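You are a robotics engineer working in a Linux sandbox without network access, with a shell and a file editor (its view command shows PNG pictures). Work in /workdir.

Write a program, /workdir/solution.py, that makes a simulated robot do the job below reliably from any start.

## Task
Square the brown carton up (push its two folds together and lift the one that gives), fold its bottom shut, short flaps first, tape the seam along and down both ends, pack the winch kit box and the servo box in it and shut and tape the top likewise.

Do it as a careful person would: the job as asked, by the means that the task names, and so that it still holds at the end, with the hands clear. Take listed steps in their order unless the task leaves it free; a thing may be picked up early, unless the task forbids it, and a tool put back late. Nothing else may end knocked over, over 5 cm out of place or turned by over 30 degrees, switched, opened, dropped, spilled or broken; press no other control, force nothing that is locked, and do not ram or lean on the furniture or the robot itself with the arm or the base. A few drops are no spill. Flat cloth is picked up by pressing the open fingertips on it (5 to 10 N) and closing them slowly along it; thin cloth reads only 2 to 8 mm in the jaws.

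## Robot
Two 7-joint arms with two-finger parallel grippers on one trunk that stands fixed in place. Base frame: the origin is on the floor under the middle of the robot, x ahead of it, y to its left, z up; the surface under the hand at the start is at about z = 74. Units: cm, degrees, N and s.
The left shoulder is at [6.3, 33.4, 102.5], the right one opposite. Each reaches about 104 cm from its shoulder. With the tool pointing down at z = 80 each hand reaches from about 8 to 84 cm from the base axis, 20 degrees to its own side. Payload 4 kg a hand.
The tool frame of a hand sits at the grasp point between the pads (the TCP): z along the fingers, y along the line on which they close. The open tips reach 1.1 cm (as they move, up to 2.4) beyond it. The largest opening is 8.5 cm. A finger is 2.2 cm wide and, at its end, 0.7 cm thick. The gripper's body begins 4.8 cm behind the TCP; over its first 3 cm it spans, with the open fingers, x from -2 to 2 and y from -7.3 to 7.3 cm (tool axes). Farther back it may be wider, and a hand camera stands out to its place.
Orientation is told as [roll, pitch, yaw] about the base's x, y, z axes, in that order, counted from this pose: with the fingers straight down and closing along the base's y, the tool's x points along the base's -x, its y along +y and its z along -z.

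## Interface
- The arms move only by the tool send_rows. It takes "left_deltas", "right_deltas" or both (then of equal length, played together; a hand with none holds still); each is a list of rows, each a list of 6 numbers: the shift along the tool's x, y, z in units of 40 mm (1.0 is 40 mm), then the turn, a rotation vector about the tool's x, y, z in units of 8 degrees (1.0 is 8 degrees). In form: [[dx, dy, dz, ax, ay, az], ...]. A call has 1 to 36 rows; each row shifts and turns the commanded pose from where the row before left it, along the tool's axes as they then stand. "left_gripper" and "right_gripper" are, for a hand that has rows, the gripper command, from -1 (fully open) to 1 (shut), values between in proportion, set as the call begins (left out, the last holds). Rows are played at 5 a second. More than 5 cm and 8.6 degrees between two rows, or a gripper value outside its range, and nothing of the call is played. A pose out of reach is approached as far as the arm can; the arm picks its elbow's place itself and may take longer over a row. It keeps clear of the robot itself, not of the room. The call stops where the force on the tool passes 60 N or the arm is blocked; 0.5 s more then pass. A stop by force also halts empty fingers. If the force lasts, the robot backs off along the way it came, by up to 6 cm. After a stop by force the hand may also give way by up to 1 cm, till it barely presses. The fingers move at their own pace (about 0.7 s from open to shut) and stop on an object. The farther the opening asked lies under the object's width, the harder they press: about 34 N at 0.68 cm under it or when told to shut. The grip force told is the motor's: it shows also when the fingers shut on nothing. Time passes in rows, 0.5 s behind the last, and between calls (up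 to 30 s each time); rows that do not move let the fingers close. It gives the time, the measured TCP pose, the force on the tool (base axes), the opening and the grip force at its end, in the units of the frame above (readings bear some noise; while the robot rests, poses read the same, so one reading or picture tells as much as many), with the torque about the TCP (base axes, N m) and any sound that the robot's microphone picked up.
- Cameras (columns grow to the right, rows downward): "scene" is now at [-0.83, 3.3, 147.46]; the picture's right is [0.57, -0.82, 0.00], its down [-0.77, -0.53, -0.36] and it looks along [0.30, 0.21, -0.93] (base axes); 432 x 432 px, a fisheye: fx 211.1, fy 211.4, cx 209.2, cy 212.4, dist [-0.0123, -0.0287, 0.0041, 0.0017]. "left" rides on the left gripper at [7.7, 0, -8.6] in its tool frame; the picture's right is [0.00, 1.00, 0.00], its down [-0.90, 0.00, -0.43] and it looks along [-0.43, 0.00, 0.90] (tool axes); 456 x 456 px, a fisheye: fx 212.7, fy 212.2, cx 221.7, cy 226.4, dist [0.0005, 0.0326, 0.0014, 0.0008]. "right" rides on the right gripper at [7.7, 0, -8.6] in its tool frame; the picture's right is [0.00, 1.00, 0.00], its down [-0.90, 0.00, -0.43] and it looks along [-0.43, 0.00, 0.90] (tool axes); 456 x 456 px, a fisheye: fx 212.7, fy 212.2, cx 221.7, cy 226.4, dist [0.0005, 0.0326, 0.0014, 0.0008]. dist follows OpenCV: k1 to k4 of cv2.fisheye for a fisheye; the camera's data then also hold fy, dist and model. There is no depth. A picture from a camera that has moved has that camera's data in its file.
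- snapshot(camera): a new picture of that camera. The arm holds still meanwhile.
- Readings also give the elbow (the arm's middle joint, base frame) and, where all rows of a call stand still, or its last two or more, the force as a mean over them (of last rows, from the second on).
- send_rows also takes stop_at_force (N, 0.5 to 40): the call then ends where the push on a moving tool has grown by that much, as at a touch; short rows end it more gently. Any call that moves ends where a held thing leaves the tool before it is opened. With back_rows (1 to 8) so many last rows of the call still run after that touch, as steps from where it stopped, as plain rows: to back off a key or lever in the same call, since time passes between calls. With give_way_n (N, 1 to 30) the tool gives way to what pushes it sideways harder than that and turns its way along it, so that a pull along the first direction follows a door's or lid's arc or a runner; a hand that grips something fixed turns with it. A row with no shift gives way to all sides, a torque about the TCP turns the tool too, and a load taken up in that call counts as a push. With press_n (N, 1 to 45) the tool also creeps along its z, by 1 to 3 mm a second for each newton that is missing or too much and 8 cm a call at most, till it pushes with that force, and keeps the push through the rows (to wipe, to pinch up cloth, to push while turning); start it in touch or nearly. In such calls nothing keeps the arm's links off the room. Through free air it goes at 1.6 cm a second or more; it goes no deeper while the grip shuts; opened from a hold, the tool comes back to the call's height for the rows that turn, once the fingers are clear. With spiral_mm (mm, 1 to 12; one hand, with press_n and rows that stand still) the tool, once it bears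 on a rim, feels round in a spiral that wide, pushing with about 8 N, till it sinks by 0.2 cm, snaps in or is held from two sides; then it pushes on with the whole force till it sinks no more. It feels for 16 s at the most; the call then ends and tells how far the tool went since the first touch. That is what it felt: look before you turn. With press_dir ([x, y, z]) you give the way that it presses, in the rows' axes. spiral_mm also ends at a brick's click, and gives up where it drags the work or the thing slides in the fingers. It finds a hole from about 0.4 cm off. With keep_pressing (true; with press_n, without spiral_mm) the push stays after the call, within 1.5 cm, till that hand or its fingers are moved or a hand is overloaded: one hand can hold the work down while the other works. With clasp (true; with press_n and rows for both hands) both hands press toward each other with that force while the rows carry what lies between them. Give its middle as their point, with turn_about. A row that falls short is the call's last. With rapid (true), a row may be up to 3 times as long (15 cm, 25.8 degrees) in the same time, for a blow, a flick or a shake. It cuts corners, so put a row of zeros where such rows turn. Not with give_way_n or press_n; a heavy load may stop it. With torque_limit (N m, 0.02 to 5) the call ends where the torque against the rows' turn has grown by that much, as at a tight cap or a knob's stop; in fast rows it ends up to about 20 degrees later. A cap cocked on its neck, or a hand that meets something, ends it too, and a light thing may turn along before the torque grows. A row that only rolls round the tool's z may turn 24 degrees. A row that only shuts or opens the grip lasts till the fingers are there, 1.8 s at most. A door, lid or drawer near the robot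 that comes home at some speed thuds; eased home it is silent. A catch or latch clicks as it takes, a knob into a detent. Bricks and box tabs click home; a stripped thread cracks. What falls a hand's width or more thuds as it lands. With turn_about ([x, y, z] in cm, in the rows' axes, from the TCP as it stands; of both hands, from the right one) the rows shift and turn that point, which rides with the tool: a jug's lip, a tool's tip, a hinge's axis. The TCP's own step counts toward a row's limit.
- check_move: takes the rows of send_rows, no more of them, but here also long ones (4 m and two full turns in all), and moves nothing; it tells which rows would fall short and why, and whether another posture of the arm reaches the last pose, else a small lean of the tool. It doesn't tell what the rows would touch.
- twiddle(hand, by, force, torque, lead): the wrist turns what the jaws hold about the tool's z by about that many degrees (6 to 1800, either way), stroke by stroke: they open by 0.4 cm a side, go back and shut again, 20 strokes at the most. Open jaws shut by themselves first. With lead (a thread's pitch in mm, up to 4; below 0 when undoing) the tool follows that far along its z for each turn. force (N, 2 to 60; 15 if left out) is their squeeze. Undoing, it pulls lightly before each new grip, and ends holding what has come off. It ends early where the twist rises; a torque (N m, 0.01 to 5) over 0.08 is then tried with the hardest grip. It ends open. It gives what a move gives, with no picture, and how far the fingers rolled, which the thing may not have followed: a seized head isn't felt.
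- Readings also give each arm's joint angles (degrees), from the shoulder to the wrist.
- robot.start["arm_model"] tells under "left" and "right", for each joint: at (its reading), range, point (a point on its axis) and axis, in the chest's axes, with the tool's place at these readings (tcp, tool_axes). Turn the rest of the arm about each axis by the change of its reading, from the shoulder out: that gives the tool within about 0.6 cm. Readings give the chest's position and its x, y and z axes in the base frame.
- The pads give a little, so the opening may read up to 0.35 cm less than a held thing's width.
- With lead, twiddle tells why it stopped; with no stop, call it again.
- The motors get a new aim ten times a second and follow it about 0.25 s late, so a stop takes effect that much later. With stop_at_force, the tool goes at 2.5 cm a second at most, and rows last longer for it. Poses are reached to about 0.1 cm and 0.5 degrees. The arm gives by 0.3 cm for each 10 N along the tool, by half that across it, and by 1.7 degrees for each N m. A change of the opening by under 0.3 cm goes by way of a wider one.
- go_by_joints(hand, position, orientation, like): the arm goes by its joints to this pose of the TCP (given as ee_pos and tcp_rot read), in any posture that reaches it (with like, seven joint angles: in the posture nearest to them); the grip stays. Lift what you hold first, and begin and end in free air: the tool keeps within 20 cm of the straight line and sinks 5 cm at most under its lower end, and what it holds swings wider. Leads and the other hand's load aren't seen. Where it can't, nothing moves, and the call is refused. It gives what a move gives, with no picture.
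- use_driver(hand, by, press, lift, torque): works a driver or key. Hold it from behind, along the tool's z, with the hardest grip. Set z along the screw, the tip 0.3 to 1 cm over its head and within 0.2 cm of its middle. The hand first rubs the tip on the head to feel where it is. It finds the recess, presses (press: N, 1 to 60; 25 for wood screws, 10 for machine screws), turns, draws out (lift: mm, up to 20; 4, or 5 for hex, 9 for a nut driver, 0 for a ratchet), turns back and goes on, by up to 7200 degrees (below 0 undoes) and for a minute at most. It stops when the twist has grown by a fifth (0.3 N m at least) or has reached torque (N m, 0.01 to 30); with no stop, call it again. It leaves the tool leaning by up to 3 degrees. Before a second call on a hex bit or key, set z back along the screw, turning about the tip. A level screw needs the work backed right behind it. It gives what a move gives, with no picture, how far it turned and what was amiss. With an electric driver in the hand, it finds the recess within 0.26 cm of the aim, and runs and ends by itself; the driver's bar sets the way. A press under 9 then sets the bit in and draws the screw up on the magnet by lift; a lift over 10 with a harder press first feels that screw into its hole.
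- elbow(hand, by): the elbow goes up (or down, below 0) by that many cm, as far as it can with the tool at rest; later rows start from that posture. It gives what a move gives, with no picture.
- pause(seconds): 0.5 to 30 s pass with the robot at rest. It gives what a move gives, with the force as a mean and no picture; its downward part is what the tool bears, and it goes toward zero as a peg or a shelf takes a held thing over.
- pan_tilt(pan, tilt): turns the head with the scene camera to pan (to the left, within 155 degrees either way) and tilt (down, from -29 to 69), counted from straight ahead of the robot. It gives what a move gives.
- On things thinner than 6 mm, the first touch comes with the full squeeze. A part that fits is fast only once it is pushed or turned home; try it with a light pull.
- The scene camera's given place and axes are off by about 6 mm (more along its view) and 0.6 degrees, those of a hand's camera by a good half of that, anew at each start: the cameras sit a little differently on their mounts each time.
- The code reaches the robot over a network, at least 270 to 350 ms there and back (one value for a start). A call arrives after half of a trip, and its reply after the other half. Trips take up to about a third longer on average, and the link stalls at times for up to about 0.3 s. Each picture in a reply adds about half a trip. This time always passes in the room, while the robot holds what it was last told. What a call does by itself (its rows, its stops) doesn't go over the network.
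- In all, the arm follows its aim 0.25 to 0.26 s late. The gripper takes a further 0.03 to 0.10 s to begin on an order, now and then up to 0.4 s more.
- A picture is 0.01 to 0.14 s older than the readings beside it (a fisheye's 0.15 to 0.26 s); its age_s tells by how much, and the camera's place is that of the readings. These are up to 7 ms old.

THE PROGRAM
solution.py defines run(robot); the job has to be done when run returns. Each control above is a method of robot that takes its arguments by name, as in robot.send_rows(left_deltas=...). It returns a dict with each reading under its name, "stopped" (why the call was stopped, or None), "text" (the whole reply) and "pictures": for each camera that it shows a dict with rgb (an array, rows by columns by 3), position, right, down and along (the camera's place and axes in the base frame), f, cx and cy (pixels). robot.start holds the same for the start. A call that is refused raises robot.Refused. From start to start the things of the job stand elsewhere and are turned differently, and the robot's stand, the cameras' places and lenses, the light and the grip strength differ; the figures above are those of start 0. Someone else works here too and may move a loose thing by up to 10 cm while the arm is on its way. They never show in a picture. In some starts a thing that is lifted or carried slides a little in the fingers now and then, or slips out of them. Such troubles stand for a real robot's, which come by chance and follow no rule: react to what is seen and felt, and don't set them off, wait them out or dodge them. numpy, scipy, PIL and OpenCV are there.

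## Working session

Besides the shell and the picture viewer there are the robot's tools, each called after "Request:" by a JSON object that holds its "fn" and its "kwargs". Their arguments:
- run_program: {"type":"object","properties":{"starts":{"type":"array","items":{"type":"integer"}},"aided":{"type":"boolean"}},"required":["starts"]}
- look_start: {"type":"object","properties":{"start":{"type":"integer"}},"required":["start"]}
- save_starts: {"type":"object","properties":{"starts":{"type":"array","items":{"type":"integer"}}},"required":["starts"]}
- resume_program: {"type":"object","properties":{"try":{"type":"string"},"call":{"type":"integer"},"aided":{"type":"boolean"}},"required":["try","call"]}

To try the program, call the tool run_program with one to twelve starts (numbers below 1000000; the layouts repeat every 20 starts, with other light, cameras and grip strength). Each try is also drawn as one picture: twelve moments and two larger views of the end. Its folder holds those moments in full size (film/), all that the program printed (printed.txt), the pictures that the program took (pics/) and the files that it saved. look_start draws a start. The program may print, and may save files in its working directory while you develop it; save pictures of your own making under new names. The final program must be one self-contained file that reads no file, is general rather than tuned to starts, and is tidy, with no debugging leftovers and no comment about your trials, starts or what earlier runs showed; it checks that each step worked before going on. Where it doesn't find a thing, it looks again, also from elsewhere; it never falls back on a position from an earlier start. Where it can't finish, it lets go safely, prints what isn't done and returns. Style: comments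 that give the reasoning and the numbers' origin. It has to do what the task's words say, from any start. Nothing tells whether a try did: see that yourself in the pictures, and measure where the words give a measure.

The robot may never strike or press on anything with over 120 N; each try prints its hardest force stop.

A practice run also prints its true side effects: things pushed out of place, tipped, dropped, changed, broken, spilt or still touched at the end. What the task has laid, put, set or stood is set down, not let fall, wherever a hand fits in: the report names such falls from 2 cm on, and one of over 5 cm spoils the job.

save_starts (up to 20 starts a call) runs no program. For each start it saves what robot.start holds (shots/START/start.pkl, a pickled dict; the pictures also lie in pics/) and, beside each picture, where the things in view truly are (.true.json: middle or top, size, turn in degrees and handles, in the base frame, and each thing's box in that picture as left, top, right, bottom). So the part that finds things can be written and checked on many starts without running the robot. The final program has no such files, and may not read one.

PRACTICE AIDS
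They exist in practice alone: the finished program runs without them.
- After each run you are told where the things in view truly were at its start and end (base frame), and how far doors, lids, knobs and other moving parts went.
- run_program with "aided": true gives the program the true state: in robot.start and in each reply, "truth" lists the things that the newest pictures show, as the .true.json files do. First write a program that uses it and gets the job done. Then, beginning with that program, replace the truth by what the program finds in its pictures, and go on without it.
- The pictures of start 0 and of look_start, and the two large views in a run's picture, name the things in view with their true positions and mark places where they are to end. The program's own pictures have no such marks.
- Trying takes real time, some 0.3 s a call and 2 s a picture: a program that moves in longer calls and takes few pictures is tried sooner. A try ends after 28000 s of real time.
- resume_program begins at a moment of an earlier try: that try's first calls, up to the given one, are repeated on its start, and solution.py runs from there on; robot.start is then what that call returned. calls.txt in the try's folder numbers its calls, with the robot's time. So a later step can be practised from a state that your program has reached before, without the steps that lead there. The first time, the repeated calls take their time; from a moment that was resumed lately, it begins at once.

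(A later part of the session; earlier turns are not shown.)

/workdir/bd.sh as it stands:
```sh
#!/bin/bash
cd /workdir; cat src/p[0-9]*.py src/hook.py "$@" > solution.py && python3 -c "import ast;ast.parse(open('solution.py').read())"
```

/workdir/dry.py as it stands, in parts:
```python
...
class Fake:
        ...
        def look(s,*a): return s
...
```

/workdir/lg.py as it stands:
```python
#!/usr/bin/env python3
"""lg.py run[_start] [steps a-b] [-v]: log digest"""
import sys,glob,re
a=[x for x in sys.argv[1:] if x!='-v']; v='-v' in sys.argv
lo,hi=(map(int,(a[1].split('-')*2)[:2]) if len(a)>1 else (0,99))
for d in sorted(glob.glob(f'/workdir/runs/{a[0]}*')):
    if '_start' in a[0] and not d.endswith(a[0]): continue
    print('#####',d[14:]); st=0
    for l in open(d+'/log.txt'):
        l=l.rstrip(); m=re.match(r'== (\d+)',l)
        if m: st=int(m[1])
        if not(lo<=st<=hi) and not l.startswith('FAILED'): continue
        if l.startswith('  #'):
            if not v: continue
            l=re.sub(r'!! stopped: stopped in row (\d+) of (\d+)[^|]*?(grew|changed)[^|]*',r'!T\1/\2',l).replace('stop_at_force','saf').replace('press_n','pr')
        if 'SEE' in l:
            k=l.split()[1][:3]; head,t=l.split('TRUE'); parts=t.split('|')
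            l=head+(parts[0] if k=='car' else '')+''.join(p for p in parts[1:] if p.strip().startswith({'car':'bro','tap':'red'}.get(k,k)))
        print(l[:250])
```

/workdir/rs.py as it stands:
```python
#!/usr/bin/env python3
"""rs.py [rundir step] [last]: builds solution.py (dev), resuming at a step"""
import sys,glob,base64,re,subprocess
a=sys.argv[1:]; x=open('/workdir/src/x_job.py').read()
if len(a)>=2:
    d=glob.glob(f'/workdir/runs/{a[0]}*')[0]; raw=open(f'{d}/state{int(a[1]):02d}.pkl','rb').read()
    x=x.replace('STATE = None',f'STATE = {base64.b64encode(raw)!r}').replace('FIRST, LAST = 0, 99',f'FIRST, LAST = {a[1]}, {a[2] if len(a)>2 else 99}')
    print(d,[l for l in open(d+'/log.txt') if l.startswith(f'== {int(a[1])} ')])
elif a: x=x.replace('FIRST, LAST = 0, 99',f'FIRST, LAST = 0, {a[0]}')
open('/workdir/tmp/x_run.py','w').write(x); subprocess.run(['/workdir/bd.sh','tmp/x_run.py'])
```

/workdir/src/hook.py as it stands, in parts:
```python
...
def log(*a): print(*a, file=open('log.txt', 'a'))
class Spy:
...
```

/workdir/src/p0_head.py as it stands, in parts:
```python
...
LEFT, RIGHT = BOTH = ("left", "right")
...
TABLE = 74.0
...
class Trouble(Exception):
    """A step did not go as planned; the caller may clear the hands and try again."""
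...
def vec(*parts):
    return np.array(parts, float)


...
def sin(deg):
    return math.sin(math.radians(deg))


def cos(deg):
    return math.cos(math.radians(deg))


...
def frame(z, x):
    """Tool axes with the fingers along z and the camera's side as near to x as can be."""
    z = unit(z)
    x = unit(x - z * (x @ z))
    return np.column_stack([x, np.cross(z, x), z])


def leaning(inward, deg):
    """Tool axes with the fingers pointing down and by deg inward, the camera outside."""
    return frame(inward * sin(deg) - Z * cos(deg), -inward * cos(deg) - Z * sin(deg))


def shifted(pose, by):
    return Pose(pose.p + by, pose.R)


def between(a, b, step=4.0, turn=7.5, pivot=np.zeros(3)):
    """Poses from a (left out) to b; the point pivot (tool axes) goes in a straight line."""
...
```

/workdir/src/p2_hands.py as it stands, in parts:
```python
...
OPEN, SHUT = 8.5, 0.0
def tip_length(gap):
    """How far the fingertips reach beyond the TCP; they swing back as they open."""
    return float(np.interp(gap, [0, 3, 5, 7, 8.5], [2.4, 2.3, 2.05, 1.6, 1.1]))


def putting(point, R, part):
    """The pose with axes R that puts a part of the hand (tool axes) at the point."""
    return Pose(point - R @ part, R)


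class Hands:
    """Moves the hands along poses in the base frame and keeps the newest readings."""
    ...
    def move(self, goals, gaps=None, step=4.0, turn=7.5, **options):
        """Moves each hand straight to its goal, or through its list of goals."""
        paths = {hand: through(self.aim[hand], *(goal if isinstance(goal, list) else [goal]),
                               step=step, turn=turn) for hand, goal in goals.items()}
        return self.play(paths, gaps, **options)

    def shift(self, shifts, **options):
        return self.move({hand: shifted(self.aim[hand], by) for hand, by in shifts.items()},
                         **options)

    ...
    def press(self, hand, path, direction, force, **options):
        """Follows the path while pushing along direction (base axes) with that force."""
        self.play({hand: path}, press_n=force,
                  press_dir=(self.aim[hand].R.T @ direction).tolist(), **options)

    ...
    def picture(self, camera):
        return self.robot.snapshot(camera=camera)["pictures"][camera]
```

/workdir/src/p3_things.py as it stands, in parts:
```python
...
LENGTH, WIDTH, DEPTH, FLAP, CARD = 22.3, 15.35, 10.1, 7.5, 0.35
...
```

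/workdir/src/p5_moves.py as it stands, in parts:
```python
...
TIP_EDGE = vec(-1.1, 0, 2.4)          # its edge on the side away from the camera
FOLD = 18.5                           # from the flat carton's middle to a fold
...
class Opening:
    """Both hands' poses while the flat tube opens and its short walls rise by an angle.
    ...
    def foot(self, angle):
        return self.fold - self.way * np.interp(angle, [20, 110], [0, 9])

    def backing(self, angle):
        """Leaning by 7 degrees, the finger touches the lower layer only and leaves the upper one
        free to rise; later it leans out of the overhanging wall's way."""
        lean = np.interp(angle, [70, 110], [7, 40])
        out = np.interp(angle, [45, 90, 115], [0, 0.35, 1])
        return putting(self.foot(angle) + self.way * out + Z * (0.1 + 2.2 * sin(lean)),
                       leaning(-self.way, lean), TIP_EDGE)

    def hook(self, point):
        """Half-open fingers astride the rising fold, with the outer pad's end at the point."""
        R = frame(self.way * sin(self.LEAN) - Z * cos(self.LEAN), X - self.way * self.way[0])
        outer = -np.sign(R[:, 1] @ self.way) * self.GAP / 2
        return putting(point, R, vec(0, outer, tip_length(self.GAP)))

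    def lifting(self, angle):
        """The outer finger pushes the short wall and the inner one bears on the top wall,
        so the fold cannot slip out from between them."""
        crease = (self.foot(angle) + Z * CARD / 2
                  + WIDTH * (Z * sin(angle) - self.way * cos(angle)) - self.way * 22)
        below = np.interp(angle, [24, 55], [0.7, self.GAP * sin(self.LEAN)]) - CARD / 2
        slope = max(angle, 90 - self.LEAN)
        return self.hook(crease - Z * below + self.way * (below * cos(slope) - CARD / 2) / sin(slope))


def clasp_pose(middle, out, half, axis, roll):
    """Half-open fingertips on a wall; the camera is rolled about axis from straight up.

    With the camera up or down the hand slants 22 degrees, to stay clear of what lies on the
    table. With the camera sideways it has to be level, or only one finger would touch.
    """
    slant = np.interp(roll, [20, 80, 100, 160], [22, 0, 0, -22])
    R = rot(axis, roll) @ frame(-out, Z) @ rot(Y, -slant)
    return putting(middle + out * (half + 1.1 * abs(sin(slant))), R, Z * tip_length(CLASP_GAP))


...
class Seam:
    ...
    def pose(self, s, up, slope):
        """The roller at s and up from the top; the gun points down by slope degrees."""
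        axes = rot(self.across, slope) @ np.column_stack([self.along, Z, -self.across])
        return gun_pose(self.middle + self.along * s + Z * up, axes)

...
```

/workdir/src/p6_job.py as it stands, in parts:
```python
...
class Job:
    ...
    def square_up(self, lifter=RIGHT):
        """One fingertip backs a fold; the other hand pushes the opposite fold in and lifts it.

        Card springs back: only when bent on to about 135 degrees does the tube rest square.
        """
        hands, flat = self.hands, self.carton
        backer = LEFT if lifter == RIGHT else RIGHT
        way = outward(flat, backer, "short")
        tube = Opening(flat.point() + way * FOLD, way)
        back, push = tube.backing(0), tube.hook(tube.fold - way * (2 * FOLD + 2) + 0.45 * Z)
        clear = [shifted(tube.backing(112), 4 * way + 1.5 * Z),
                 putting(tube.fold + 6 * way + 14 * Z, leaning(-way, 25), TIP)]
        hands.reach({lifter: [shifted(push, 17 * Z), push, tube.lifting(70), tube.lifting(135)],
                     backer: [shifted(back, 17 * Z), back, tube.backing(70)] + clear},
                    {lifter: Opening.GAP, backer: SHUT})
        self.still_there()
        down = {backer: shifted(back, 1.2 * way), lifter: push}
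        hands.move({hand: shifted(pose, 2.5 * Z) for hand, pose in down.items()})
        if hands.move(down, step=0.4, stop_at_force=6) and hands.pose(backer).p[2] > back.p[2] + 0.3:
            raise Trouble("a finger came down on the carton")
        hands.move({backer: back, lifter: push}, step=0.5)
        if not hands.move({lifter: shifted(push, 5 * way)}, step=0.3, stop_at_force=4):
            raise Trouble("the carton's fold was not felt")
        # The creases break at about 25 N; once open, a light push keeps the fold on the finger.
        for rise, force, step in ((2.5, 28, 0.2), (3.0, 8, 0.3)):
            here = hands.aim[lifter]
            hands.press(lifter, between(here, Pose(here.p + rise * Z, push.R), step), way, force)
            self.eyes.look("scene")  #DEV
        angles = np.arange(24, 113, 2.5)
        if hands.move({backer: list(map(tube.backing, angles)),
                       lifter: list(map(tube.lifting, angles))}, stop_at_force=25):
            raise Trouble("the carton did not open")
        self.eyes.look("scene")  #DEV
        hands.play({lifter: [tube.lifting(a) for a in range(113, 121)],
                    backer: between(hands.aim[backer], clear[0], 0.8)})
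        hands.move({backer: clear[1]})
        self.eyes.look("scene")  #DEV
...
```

```bash
cd /workdir && ./lg.py 052 3 -v | cut -c1-190;  ./lg.py 052 4-9
```

```text
##### 052_start12
== 3 square the carton up call 23 t=57
  #24 60s go_b0  L[43.4,6.8,93.6] F[0.1,0.1,0.1] g0.02 q[35,24,6,98,-10,55,-114]
  #25 64s send13  L[43.4,6.8,93.6] F[-0.7,0.4,-0.9] g0.02 q[35,24,6,98,-10,55,-114] R[43.5,-32.5,94.1] F[-0.3,0.5,0.5] g4.54 q[-61,36,-64,106,8,57,-2]
  #26 look backW=178 | bro [43.4, -5.5, 74.2] y-90 t0
  SEE#28 carton 43.49,-12.75,90.8 q0.95 t0.1   backW=178 
  #29 68s send4  L[43.4,8.1,79.1] F[1.1,-1.1,-0.1] g0.02 q[31,37,3,109,-16,31,-106] R[43.2,-32.5,79.9] F[-1.2,-0.2,-0.6] g4.54 q[-51,49,-49,115,19,35,-4]
  #30 70s send7 saf=6 L[43.4,8.0,76.7] F[-0.1,0.1,0.6] g0.02 q[31,40,2,110,-16,27,-105] R[43.5,-32.1,77.5] F[0.4,0.7,0.8] g4.5 q[-49,52,-47,116,21,32,-5]
  #31 71s send3  L[43.5,6.9,76.6] F[-0.3,-0.3,0.7] g0.02 q[33,41,3,108,-16,28,-106] R[43.4,-32.3,77.3] F[0.3,0.0,0.2] g4.52 q[-49,52,-46,116,21,31,-4]
  #32 74s send17 saf=4 R[43.5,-29.9,77.3] F[0.0,-0.5,-0.9] g4.52 q[-46,51,-46,117,20,29,-7] !! stopped in row 12 (right hand): the force on the tool changed by as much as was asked; the comm
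  #33 78s send13 pr=28 R[43.7,-28.0,79.8] F[0.4,-26.8,1.6] g4.83 q[-42,47,-47,117,18,30,-10]
  #34 look backW=178 leftW=2
  #35 81s send10 pr=8 R[43.5,-28.8,82.7] F[-0.4,-7.8,0.7] g4.59 q[-49,46,-52,116,15,36,-6]
  #36 look backW=178 leftW=2
  #37 86s send36 saf=25 L[43.4,3.9,76.5] F[-0.3,0.5,0.4] g0.02 q[38,42,6,104,-16,31,-111] R[43.4,-27.0,89.1] F[0.4,-1.5,2.3] g4.91 q[-50,38,-58,113,9,44,-7] !! stopped in row 18 (left hand):
FAILED square the carton up Trouble('the carton did not open')
  #38 look backW=178
backW=178 | bro [43.4, -7.5, 78.9] y-90 t26 | red [48.0, -48.9, 76.9] y14 t0 | win [37.9, 28.0, 76.2] y30 t0 | ser [63.9, 11.1, 75.8] y85 t0
##### 052_start12
FAILED square the carton up Trouble('the carton did not open')
```

```bash
cd /workdir && python3 - <<'E'
s=open('src/p6_job.py').read()
s=s.replace('''        back, push = tube.backing(0), tube.hook(tube.fold - way * (2 * FOLD + 2) + 0.45 * Z)
''','''        back = tube.backing(0)
        push = putting(tube.fold - way * (2 * FOLD + 2) + 0.25 * Z, leaning(way, -2), TIP_EDGE)
        astride = shifted(tube.lifting(7), -2 * way)
''').replace('''[shifted(push, 17 * Z), push, tube.lifting(70), tube.lifting(135)],
                     backer: [shifted(back, 17 * Z), back, tube.backing(70)] + clear},
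                    {lifter: Opening.GAP, backer: SHUT})''','''[shifted(push, 17 * Z), push, astride, tube.lifting(70),
                              tube.lifting(135)],
                     backer: [shifted(back, 17 * Z), back, tube.backing(70)] + clear},
                    dict.fromkeys(BOTH, SHUT))''')
a=s.index('        if not hands.move({lifter: shifted(push, 5 * way)}'); b=s.index('        angles = np.arange(24')
s=s[:a]+'''
        def lift(*stages):
            if not hands.shift({lifter: 5 * way}, step=0.3, stop_at_force=4):
                raise Trouble("the carton's fold was not felt")
            for rise, force in stages:
                here = hands.aim[lifter]
                hands.press(lifter, between(here, shifted(here, rise * Z), 0.25), way, force)
                self.eyes.look("scene")  #DEV

        # The creases break at about 25 N, and only under an upright finger; once they are open,
        # a light push keeps the fold on it. Let go, the fold stays some 3 cm up.
        lift((2.5, 28), (3.5, 8))
        hands.shift({lifter: -2.5 * Z - 2.5 * way}, step=0.7)
        hands.move({lifter: [shifted(hands.aim[lifter], 4 * Z), shifted(astride, 6 * Z)]},
                   {lifter: Opening.GAP})
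        self.eyes.look("scene")  #DEV
        hands.move({lifter: astride}, step=1)
        lift((4.3, 9))
'''+s[b:]
open('src/p6_job.py','w').write(s)
s=open('src/p5_moves.py').read()
a=s.index('    def hook(self'); b=s.index('def clasp_pose(')
s=s[:a]+'''    def lifting(self, angle):
        """Half-open fingers astride the rising fold: the outer one pushes the short wall and the
        inner one bears on the top wall, so the fold cannot slip out from between them."""
        way = self.way
        crease = (self.foot(angle) - 22 * way + Z * CARD / 2
                  + WIDTH * (Z * sin(angle) - way * cos(angle)))
        below, slope = self.GAP * sin(self.LEAN) - CARD / 2, max(angle, 90 - self.LEAN)
        pad_end = crease - Z * below + way * (below * cos(slope) - CARD / 2) / sin(slope)
        # Short of square, a push on the top wall would lock the tube; beyond, it opens it.
        play = np.interp(angle, [85, 112], [0.5, -0.15])
        R = frame(way * sin(self.LEAN) - Z * cos(self.LEAN), X - way * way[0])
        outer = -np.sign(R[:, 1] @ way) * self.GAP / 2
        return putting(pad_end + play * Z, R, vec(0, outer, tip_length(self.GAP)))


'''+s[b:]
open('src/p5_moves.py','w').write(s)
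E
./rs.py 051_start12 3 6
```

```text
/workdir/runs/051_start12 ['== 3 square the carton up call 23 t=57\n']
```

Request:
{"fn": "resume_program", "kwargs": {"try": "051_start12", "call": 23, "aided": true}}

```text
start 12: the program ran to its end; ended at 270 s after 80 calls; force stops 0; side effects: none; picture: runs/053_start12/film.png
truly, at the start (base frame, cm): brown carton middle [45.1, -6.7, 74.2], turned -95.0 degrees; winch kit box middle [37.9, 28.0, 76.2], turned 30.0 degrees; brown carton inside top [40.6, -6.3, 81.8], turned -95.0 degrees; servo box middle [63.9, 11.1, 75.8], turned 85.0 degrees; brown carton back top flap middle [52.7, -22.4, 75.1], turned to 0.0 degrees (shut 90.0, open 0.0); brown carton back wall middle [43.8, -21.6, 75.1], turned to 178.0 degrees (shut 90.0, open 0.0); brown carton front top flap middle [53.9, -7.4, 74.2], turned to 0.0 degrees (shut 90.0, open 0.0); brown carton left top flap middle [53.8, -3.9, 74.8], turned to 0.0 degrees (shut 90.0, open 0.0); brown carton back bottom flap middle [35.0, -20.9, 75.1], turned to 0.0 degrees (shut 90.0, open 0.0); brown carton left wall middle [45.4, -3.2, 74.8], turned to 2.0 degrees (shut 90.0, open 0.0); brown carton front bottom flap middle [36.2, -6.0, 74.2], turned to 0.0 degrees (shut 90.0, open 0.0); brown carton left bottom flap middle [36.9, -2.5, 74.8], turned to 0.0 degrees (shut 90.0, open 0.0); carton leaflet middle [82.1, -16.5, 87.3], turned -84.0 degrees; red tape gun middle [48.0, -48.9, 76.9], turned 14.0 degrees; teal club t-shirt middle [80.1, 28.1, 77.8]
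truly, at the end (base frame, cm): brown carton middle [44.6, -21.6, 86.6], turned 12.0 degrees; winch kit box middle [37.9, 28.0, 76.2], turned 30.0 degrees; brown carton inside top [43.0, -14.1, 91.1], turned 12.0 degrees; servo box middle [63.9, 11.1, 75.8], turned 85.0 degrees; brown carton front bottom flap middle [44.6, -21.6, 95.5], turned to -0.1 degrees (shut 90.0, open 0.0); brown carton back bottom flap middle [42.1, -6.4, 95.5], turned to 0.1 degrees (shut 90.0, open 0.0); brown carton back wall middle [42.1, -6.4, 86.6], turned to 92.6 degrees (shut 90.0, open 0.0); brown carton left bottom flap middle [36.1, -15.7, 92.0], turned to 79.1 degrees (shut 90.0, open 0.0); brown carton right bottom flap middle [50.5, -12.3, 91.7], turned to 84.9 degrees (shut 90.0, open 0.0); brown carton left wall middle [32.4, -16.3, 86.6], turned to 87.4 degrees (shut 90.0, open 0.0); brown carton right wall middle [54.3, -11.7, 86.6], turned to 87.4 degrees (shut 90.0, open 0.0); red tape gun middle [48.0, -48.9, 76.9], turned 14.0 degrees; brown carton front top flap middle [44.6, -21.5, 77.8], turned to 0.5 degrees (shut 90.0, open 0.0); brown carton back top flap middle [42.1, -6.4, 77.8], turned to 0.5 degrees (shut 90.0, open 0.0); brown carton left top flap middle [32.4, -16.3, 78.2], turned to 0.0 degrees (shut 90.0, open 0.0); brown carton right top flap middle [54.3, -11.7, 78.2], turned to -0.0 degrees (shut 90.0, open 0.0)
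truly, parts that move: brown carton back top flap turns from 90 (shut) to 0 (open) degrees: 0 at the start, -0.2 to 0.5 on the way, 0.5 at the end; brown carton back wall turns from 90 (shut) to 0 (open) degrees: 178 at the start, 45 to 178 on the way, 92.6 at the end; brown carton front top flap turns from 90 (shut) to 0 (open) degrees: 0 at the start, 0 to 1.1 on the way, 0.5 at the end; brown carton left top flap turns from 90 (shut) to 0 (open) degrees: 0 at the start, 0 to 0.1 on the way, 0 at the end; brown carton back bottom flap turns from 90 (shut) to 0 (open) degrees: 0 at the start, 0 to 0.1 on the way, 0.1 at the end; brown carton left wall turns from 90 (shut) to 0 (open) degrees: 2 at the start, 2 to 135 on the way, 87.4 at the end; brown carton front bottom flap turns from 90 (shut) to 0 (open) degrees: 0 at the start, -0.1 to 0.1 on the way, -0.1 at the end; brown carton left bottom flap turns from 90 (shut) to 0 (open) degrees: 0 at the start, 0 to 150.6 on the way, 79.1 at the end
```

```bash
cd /workdir && ./lg.py 053 3 -v | tail -n +10| cut -c1-170;  ./lg.py 053 4-9
```

```text
  #32 72s send17 saf=4 R[43.5,-32.3,76.7] F[0.8,-0.5,-1.3] g0.02 q[-8,37,-14,120,25,26,-116] !! stopped in row 10 (right hand): the force on the tool changed by as much a
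  #33 75s send10 pr=28 R[43.3,-30.6,79.1] F[0.1,-24.1,1.5] g0.02 q[-4,34,-14,118,22,31,-118]
  #34 look backW=178 leftW=2 rightW=2 | bro [43.4, -3.8, 74.9] y-90 t4
  #35 79s send14 pr=8 R[43.5,-31.3,82.6] F[-0.9,-6.4,0.4] g0.02 q[-8,30,-18,117,19,37,-113]
  #36 look backW=178 leftW=2 rightW=2 | bro [43.4, -4.7, 75.9] y-90 t9
  #37 82s send6  R[43.6,-33.6,80.0] F[-0.1,0.0,0.3] g0.02 q[-11,33,-16,118,20,32,-110]
  #38 85s send14  R[43.2,-31.9,83.7] F[-0.3,-0.1,1.2] g4.51 q[-58,51,-64,114,29,43,-17]
  #39 look backW=178 | bro [43.4, -5.4, 74.2] y-90 t0
  #40 88s send7  R[43.6,-31.8,77.6] F[0.1,0.3,0.7] g4.51 q[-53,56,-55,116,34,35,-18]
  #41 91s send17 saf=4 R[43.5,-29.9,77.7] F[-0.3,-1.3,0.3] g4.51 q[-50,55,-54,117,34,33,-20] !! stopped in row 10 (right hand): the force on the tool changed by as much a
  #42 95s send18 pr=9 R[43.5,-29.0,82.1] F[0.7,-7.2,-0.2] g4.61 q[-51,50,-59,116,29,38,-20]
  #43 look backW=178 leftW=2 rightW=2 | bro [43.5, -4.6, 75.5] y-90 t7
  #44 104s send36 saf=25 L[43.6,-0.6,76.7] F[0.9,3.9,-1.2] g0.03 q[-11,60,-45,115,-26,4,-76] R[43.4,-19.5,89.7] F[0.1,-3.4,2.4] g4.68 q[-43,41,-66,114,19,41,-28]
  #45 look backW=56 leftW=124 rightW=124 | bro [43.4, -15.7, 75.3] y-90 t6
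  #46 107s send8  L[43.4,3.1,78.1] F[1.0,0.2,-0.3] g0.03 q[-15,57,-45,117,-26,8,-75] R[43.3,-17.6,88.6] F[-0.5,-0.1,1.1] g4.54 q[-39,42,-64,115,20,38,-30]
  #47 109s send4  L[43.0,12.7,90.3] F[0.8,-0.6,-0.7] g0.03 q[-11,26,-30,114,-19,38,-91]
  #48 look backW=56 leftW=124 rightW=124 | bro [43.4, -15.1, 74.2] y-90 t0
  #49 113s send17 saf=12 R[43.5,-15.5,86.2] F[1.2,0.7,1.2] g4.54 q[-33,43,-60,116,23,33,-34] !! stopped in row 15 (right hand): the force on the tool changed by as much a
  #50 look backW=45 leftW=135 rightW=135 | bro [43.4, -14.2, 74.2] y-90 t0
  #51 119s send23  R[43.4,-23.1,91.2] F[-0.5,-0.1,-0.3] g4.54 q[-49,40,-68,112,18,46,-24]
  #52 look backW=85 leftW=95 rightW=95 | bro [43.3, -14.2, 74.2] y-90 t0
  #53 122s send5  L[43.0,14.7,100.0] F[1.1,-0.4,-0.7] g0.03 q[-16,16,-30,105,-20,57,-92] R[43.2,-25.1,100.0] F[-0.6,0.0,-0.3] g4.54 q[-58,35,-78,104,12,62,-20]
  #54 125s send13  L[42.9,10.0,108.0] F[0.8,1.2,-0.4] g0.03 q[-22,14,-33,101,-36,65,-85] R[43.1,-38.0,107.8] F[-0.2,-0.7,0.8] g4.54 q[-69,31,-56,87,-13,86,-74]
  #55 look backW=93 leftW=87 rightW=87 | bro [43.3, -14.2, 74.2] y-90 t0
  SEE#57 carton 43.16,-14.35,91.1 q0.94 t0.2   backW=93 leftW=87 rightW=87 
##### 053_start12
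== 4 stand the carton up call 57 t=125
  SEE#63 carton 43.14,-14.54,90.9 q0.97 t0.1   backW=93 leftW=87 rightW=87 
  SEE#75 carton 43.31,-13.78,92.3 q0.94 t0.2   backW=90 leftW=90 rightW=90  bro [35.7, -14.1, 86.6] y-89 t90 
== 5 fold the bottom's short flaps call 75 t=187
  SEE#80 carton 43.25,-13.84,92.7 q0.93 t0.2   backW=90 leftW=90 rightW=90  bro [35.7, -14.1, 86.6] y-89 t90 
  SEE#89 carton 43.17,-13.29,91.5 q0.92 t0.2   backW=92 leftB=79 leftW=88 rightB=85 rightW=88  bro [35.5, -13.4, 86.6] y-89 t90 
== 6 turn the seam toward the robot call 89 t=242
  SEE#93 carton 43.45,-13.35,91.2 q0.91 t0.2   backW=92 leftB=79 leftW=88 rightB=85 rightW=88  bro [35.5, -13.4, 86.6] y-89 t90 
  SEE#103 carton 43.00,-13.90,11.7 q0.94 t0.2   backW=93 leftB=79 leftW=87 rightB=85 rightW=87  bro [44.6, -21.6, 86.6] y12 t90 
== END t=268 backW=93 leftB=79 leftW=87 rightB=85 rightW=87 | bro [44.6, -21.6, 86.6] y12 t90 | red [48.0, -48.9, 76.9] y14 t0 | win [37.9, 28.0, 76.2] y30 t0 | ser [63.9, 11.1, 75.8] y85 t0
```

```bash
cd /workdir
cat > src/x_break.py <<'E'
def run(robot):
    r=Spy(robot); r.verbose=False; h=Hands(r); way=Y; fold=vec(43.45,5.6,TABLE)
    def ang():
        h.picture('scene'); t=r.seen; return [t[k]['now'] for k in ('brown carton left wall','brown carton right wall') if k in t][:1], 180-t['brown carton back wall']['now'], t.get('brown carton',{}).get('centre')
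    for ll,lz,rl,rz in ((7,.45,-2,.25),(7,.2,-2,.25),(4,.1,-2,.25),(7,.45,7,.87),(7,.2,7,.55),(7,.2,7,1.05),(7,.2,7,.87),(4,.1,7,.87),(4,.1,7,.7),(4,.1,-8,.3)):
        back=putting(fold+lz*Z,leaning(-way,ll),TIP_EDGE); push=putting(fold-way*38.5+rz*Z,leaning(way,rl),TIP_EDGE)
        h.move({LEFT:shifted(back,way+Z),RIGHT:shifted(push,Z-way)},step=1); h.move({LEFT:[shifted(back,way),back],RIGHT:push},step=.4); h.move({LEFT:back,RIGHT:push})
        e=lambda k:(h.pose(k).p+h.pose(k).R@TIP_EDGE)[2]-TABLE
        z0=(e(LEFT),e(RIGHT)); fz=h.force(LEFT)[2]
        h.shift({RIGHT:5*way},step=.3,stop_at_force=4); a0=ang()
        here=h.aim[RIGHT]; h.press(RIGHT,[here]*6,way,25); a1=ang()
        here=h.aim[RIGHT]; h.press(RIGHT,between(here,shifted(here,.25*Z),.06),way,25); a2=ang()
        log('T',(ll,lz,rl,rz),np.round(z0,2),fz,'|',round(a0[1],1),round(a1[1],1),round(a2[1],1),a2[2],np.round([e(LEFT),e(RIGHT)],2),h.force(LEFT),h.force(RIGHT))
        h.shift({RIGHT:-2.5*way},step=.4)
        if a2[1]>6: break
E
./bd.sh src/x_break.py
```

```text
(no output)
```

Request:
{"fn": "resume_program", "kwargs": {"try": "053_start12", "call": 29, "aided": true}}

```text
start 12: the program ran to its end; ended at 210 s after 100 calls; force stops 0; side effects: carton is still touched; carton back is still touched; picture: runs/054_start12/film.png
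truly, at the start (base frame, cm): brown carton middle [45.1, -6.7, 74.2], turned -95.0 degrees; winch kit box middle [37.9, 28.0, 76.2], turned 30.0 degrees; brown carton inside top [40.6, -6.3, 81.8], turned -95.0 degrees; servo box middle [63.9, 11.1, 75.8], turned 85.0 degrees; brown carton back top flap middle [52.7, -22.4, 75.1], turned to 0.0 degrees (shut 90.0, open 0.0); brown carton back wall middle [43.8, -21.6, 75.1], turned to 178.0 degrees (shut 90.0, open 0.0); brown carton front top flap middle [53.9, -7.4, 74.2], turned to 0.0 degrees (shut 90.0, open 0.0); brown carton left top flap middle [53.8, -3.9, 74.8], turned to 0.0 degrees (shut 90.0, open 0.0); brown carton back bottom flap middle [35.0, -20.9, 75.1], turned to 0.0 degrees (shut 90.0, open 0.0); brown carton left wall middle [45.4, -3.2, 74.8], turned to 2.0 degrees (shut 90.0, open 0.0); brown carton front bottom flap middle [36.2, -6.0, 74.2], turned to 0.0 degrees (shut 90.0, open 0.0); brown carton left bottom flap middle [36.9, -2.5, 74.8], turned to 0.0 degrees (shut 90.0, open 0.0); carton leaflet middle [82.1, -16.5, 87.3], turned -84.0 degrees; red tape gun middle [48.0, -48.9, 76.9], turned 14.0 degrees; teal club t-shirt middle [80.1, 28.1, 77.8]
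truly, at the end (base frame, cm): winch kit box middle [37.9, 28.0, 76.2], turned 30.0 degrees; brown carton inside top [38.9, -5.0, 81.9], turned -90.0 degrees; servo box middle [63.9, 11.1, 75.8], turned 85.0 degrees; brown carton right wall middle [43.3, -23.5, 74.6], turned to 2.2 degrees (shut 90.0, open 0.0); brown carton left wall middle [43.4, -1.5, 74.9], turned to 2.2 degrees (shut 90.0, open 0.0); brown carton back wall middle [43.3, -20.0, 75.3], turned to 177.8 degrees (shut 90.0, open 0.0); brown carton right top flap middle [51.8, -23.5, 74.6], turned to -0.0 degrees (shut 90.0, open 0.0); brown carton left top flap middle [51.8, -1.5, 74.9], turned to 0.0 degrees (shut 90.0, open 0.0); brown carton right bottom flap middle [34.8, -23.5, 74.6], turned to -0.0 degrees (shut 90.0, open 0.0); brown carton left bottom flap middle [34.9, -1.5, 74.9], turned to 0.0 degrees (shut 90.0, open 0.0); brown carton back top flap middle [52.2, -20.0, 75.3], turned to 0.0 degrees (shut 90.0, open 0.0); brown carton back bottom flap middle [34.4, -20.0, 75.2], turned to 0.0 degrees (shut 90.0, open 0.0); brown carton front top flap middle [52.2, -5.0, 74.3], turned to 0.1 degrees (shut 90.0, open 0.0); brown carton front bottom flap middle [34.5, -5.0, 74.2], turned to 0.1 degrees (shut 90.0, open 0.0); red tape gun middle [48.0, -48.9, 76.9], turned 14.0 degrees; carton leaflet middle [82.1, -16.5, 87.3], turned -84.0 degrees
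truly, parts that move: brown carton back top flap turns from 90 (shut) to 0 (open) degrees: 0 at the start, 0 to 0 on the way, 0 at the end; brown carton back wall turns from 90 (shut) to 0 (open) degrees: 178 at the start, 176.8 to 178 on the way, 177.8 at the end; brown carton front top flap turns from 90 (shut) to 0 (open) degrees: 0 at the start, 0 to 0.1 on the way, 0.1 at the end; brown carton left top flap turns from 90 (shut) to 0 (open) degrees: 0 at the start, 0 to 0 on the way, 0 at the end; brown carton back bottom flap turns from 90 (shut) to 0 (open) degrees: 0 at the start, 0 to 0 on the way, 0 at the end; brown carton left wall turns from 90 (shut) to 0 (open) degrees: 2 at the start, 2 to 3.3 on the way, 2.2 at the end; brown carton front bottom flap turns from 90 (shut) to 0 (open) degrees: 0 at the start, 0 to 0.1 on the way, 0.1 at the end; brown carton left bottom flap turns from 90 (shut) to 0 (open) degrees: 0 at the start, 0 to 0 on the way, 0 at the end
```

```bash
cd /workdir && grep "^T" runs/054*/log.txt; head -3 runs/053*/calls.txt; ./lg.py 053 5 -v | cut -c1-250 | grep -v look
```

```text
T (7, 0.45, -2, 0.25) [0.47 0.27] 0.1 | 2.0 2.0 2.0 None [0.39 0.39] [-0.6 21.4  3.3] [  0.6 -23.3  -1.4]
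T (7, 0.2, -2, 0.25) [0.25 0.25] 2.5 | 2.0 2.0 2.9 None [0.22 0.54] [ 0.4 20.9  4.6] [  0.6 -23.8   0. ]
T (4, 0.1, -2, 0.25) [0.25 0.27] 0.5 | 2.0 2.0 2.5 None [0.16 0.53] [ 0.3 21.   2.9] [ -0.4 -22.9   0.2]
T (7, 0.45, 7, 0.87) [0.34 0.89] 0.4 | 2.0 2.0 3.0 None [0.31 1.15] [ 0.  21.3  4.3] [ -0.6 -22.7   0.3]
T (7, 0.2, 7, 0.55) [0.27 0.49] 1.5 | 2.0 2.0 2.0 None [0.22 0.75] [-0.2 20.9  4.4] [  0.1 -23.1  -0.7]
T (7, 0.2, 7, 1.05) [0.24 0.99] -0.1 | 2.0 2.1 3.2 None [0.2  1.24] [-0.5 21.8  5.4] [ -0.8 -23.9   1. ]
T (7, 0.2, 7, 0.87) [0.27 0.88] 3.0 | 2.0 2.3 3.2 None [0.23 1.11] [ 1.  21.3  4.2] [ -0.3 -23.8   0. ]
T (4, 0.1, 7, 0.87) [0.14 0.84] -0.1 | 2.0 2.0 3.0 None [0.1 1.1] [ 0.3 20.5  4.5] [  0.3 -24.    0.3]
T (4, 0.1, 7, 0.7) [0.14 0.77] 2.4 | 2.0 2.1 3.1 None [0.14 1.14] [ 0.1 21.2  4.8] [ -0.2 -23.1   0.6]
T (4, 0.1, -8, 0.3) [0.13 0.31] 4.0 | 2.0 2.0 2.6 None [0.1  0.47] [-0.2 20.5  4.2] [ -0.2 -23.2   1.1]
1 2.1 s pan_tilt
2 15.1 s go_by_joints
3 26.6 s go_by_joints
##### 053_start12
== 5 fold the bottom's short flaps call 75 t=187
  #76 205s go_b0  L[42.7,2.4,108.1] F[0.8,-0.2,0.0] g5.0 q[-17,34,-80,85,-155,-71,27]
  #77 207s send3  L[42.6,2.4,108.1] F[-0.2,0.4,0.3] g0.0 q[-17,34,-80,85,-155,-71,27] R[43.8,-30.2,108.2] F[0.4,-0.1,0.0] g0.02 q[-25,12,-16,90,-17,82,-76]
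  SEE#80 carton 43.25,-13.84,92.7 q0.93 t0.2   backW=90 leftW=90 rightW=90  bro [35.7, -14.1, 86.6] y-89 t90 
  #81 210s send5  L[42.8,2.4,98.9] F[0.2,-0.2,0.6] g0.0 q[-16,39,-75,97,-149,-57,24] R[44.2,-29.8,99.0] F[0.1,0.4,-0.3] g0.02 q[-25,17,-18,101,-16,66,-73]
  #82 219s send34 saf=14 L[42.8,-5.7,89.4] F[-0.9,-2.8,2.3] g0.0 q[14,48,-57,85,-139,-64,12] R[43.5,-21.8,89.1] F[-0.4,2.2,2.5] g0.02 q[2,22,-13,111,0,45,-102]
  #83 222s send10  L[43.0,-7.4,94.8] F[0.6,0.7,-0.1] g0.0 q[3,45,-66,90,-143,-54,15] R[43.4,-20.2,94.7] F[0.1,0.5,-0.2] g0.02 q[-14,19,-22,109,-16,53,-86]
  #84 224s send5  L[42.6,-4.3,105.0] F[-0.7,-0.2,-0.5] g0.0 q[-4,38,-74,83,-150,-67,20] R[43.5,-23.3,104.9] F[-0.2,0.9,0.1] g0.02 q[-18,12,-20,97,-16,73,-85]
  #85 240s go_b0  L[43.0,10.0,108.0] F[0.3,-0.3,0.8] g0.0 q[-31,16,-45,100,148,-62,91]
  #86 242s send4  L[43.0,10.0,108.0] F[-0.4,-0.1,0.7] g0.0 q[-31,16,-45,100,148,-63,91] R[43.4,-38.1,108.2] F[0.0,-0.8,0.8] g0.02 q[-44,22,-14,87,-29,93,-56]
  SEE#89 carton 43.17,-13.29,91.5 q0.92 t0.2   backW=92 leftB=79 leftW=88 rightB=85 rightW=88  bro [35.5, -13.4, 86.6] y-89 t90 
```

```bash
cd /workdir && grep -l "f160\|152" runs/02[01]*/log.txt; cut -c1-170 runs/020*/log.txt | grep -v "^TEXT\|^enter" | sed 's/[a-z]*T=-*0 //g' | head -14; cat dev/e17.py | head -12 | cut -c1-200
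```

```text
[] #2 L [45.6, -5.4, 90.2] F[-0.3, -0.9, 2.4] g0.03 R [44.2, -20.0, 90.3] F[0.8, 1.0, 2.8] g0.02
<> backB=0 backW=93 frontB=0 frontT=1 leftB=139 leftW=87 rightB=137 rightW=87 | [37.3, -11.8, 86.6] yaw -95.0 tilt 90
<> backB=0 backW=92 frontB=0 frontT=1 leftB=80 leftW=88 rightB=78 rightW=88 | [37.2, -11.8, 86.6] yaw -95.0 tilt 90
[] #4 L [45.5, -5.4, 90.3] F[-0.3, -2.6, 1.5] g0.03 R [44.2, -20.2, 90.2] F[1.0, 2.3, 2.2] g0.02
<> backB=0 backW=93 frontB=0 frontT=1 leftB=138 leftW=87 rightB=138 rightW=87 | [37.3, -11.7, 86.6] yaw -95.0 tilt 90
<> backB=0 backW=92 frontB=0 frontT=1 leftB=81 leftW=88 rightB=80 rightW=88 | [37.3, -11.7, 86.6] yaw -95.0 tilt 90
[] #6 L [45.6, -5.3, 90.3] F[-1.4, -0.9, 2.0] g0.03 R [44.2, -20.1, 90.4] F[0.2, 0.8, 2.8] g0.02
<> backB=0 backW=92 frontB=0 frontT=1 leftB=139 leftW=88 rightB=136 rightW=88 | [37.3, -11.7, 86.6] yaw -95.0 tilt 90
<> backB=0 backW=92 frontB=0 frontT=1 leftB=82 leftW=88 rightB=81 rightW=88 | [37.3, -11.7, 86.6] yaw -95.0 tilt 90
[] #8 L [45.5, -5.3, 90.3] F[0.3, -1.5, 3.2] g0.03 R [44.2, -20.2, 90.3] F[0.7, 1.7, 3.6] g0.02
<> backB=0 backW=93 frontB=0 frontT=1 leftB=138 leftW=87 rightB=138 rightW=87 | [37.3, -11.7, 86.6] yaw -95.0 tilt 90
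<> backB=0 backW=93 frontB=0 frontT=1 leftB=82 leftW=87 rightB=82 rightW=87 | [37.3, -11.7, 86.6] yaw -95.0 tilt 90
<> backB=0 backT=1 backW=92 frontB=0 frontT=1 leftB=84 leftW=88 rightB=82 rightW=88 | [37.4, -11.7, 86.6] yaw -96.0 tilt 90
<> backB=0 backT=1 backW=92 frontB=0 frontT=1 leftB=84 leftW=88 rightB=82 rightW=88 | [37.3, -11.7, 86.6] yaw -96.0 tilt 90
def run(robot):
    b=Bot(robot); b.held['right']=True
    b.play({'left':[b.cmd['left']]*5},press_n=16,keep_pressing=True); b.show('press')
    y=-12.8; xe=58.3; zt=91.9
    g=lambda x,z,be:gunpose(V(x,y,z),be)
    p,R=g(xe+4,100,90)
    b.move('right',*gunpose(V(43,-42,86),75),turn=6); b.move('right',*gunpose(V(52,-28,98),85)); b.move('right',p,R,step=3); b.show('up',q=True); state(b,'t0')
    b.move('right',*g(xe+3,87,90),step=2); b.move('right',*g(xe+.5,87,90),step=.3,stop_at_force=3); b.show('wall'); state(b,'t1',('scene','right'))
    b.move('right',*g(xe+.9,87,90),step=.3); b.show('wall')
    b.move('right',*g(xe+.9,zt,90),step=.5); b.show('corner'); state(b,'t2')
    b.play({'right':[g(xe+.9*math.cos(a),zt+.9*math.sin(a),90) for a in np.radians(np.arange(10,91,10))]}); b.show('top'); state(b,'t3')
    b.move('right',*g(xe-7,zt+.9,90),step=.5); b.show('top'); T=state(b,'t4',('scene','right','left')); log(list(T))
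```

```bash
cd /workdir && ls && wc -l src/*.py
```

```text
bd.sh
crop.py
dev
dry.py
last.sh
lg.py
lg.sh
mk.sh
mont.py
pics
rs.py
runs
sheet.py
shots
smoke.py
solution.py
src
start0
tmp
vt.py
   43 src/hook.py
  107 src/p0_head.py
   93 src/p1_arm.py
  147 src/p2_hands.py
  115 src/p3_things.py
  278 src/p4_vision.py
  125 src/p5_moves.py
  546 src/p6_job.py
   15 src/x_break.py
   13 src/x_cam.py
   33 src/x_job.py
    7 src/x_survey.py
 1522 total
```

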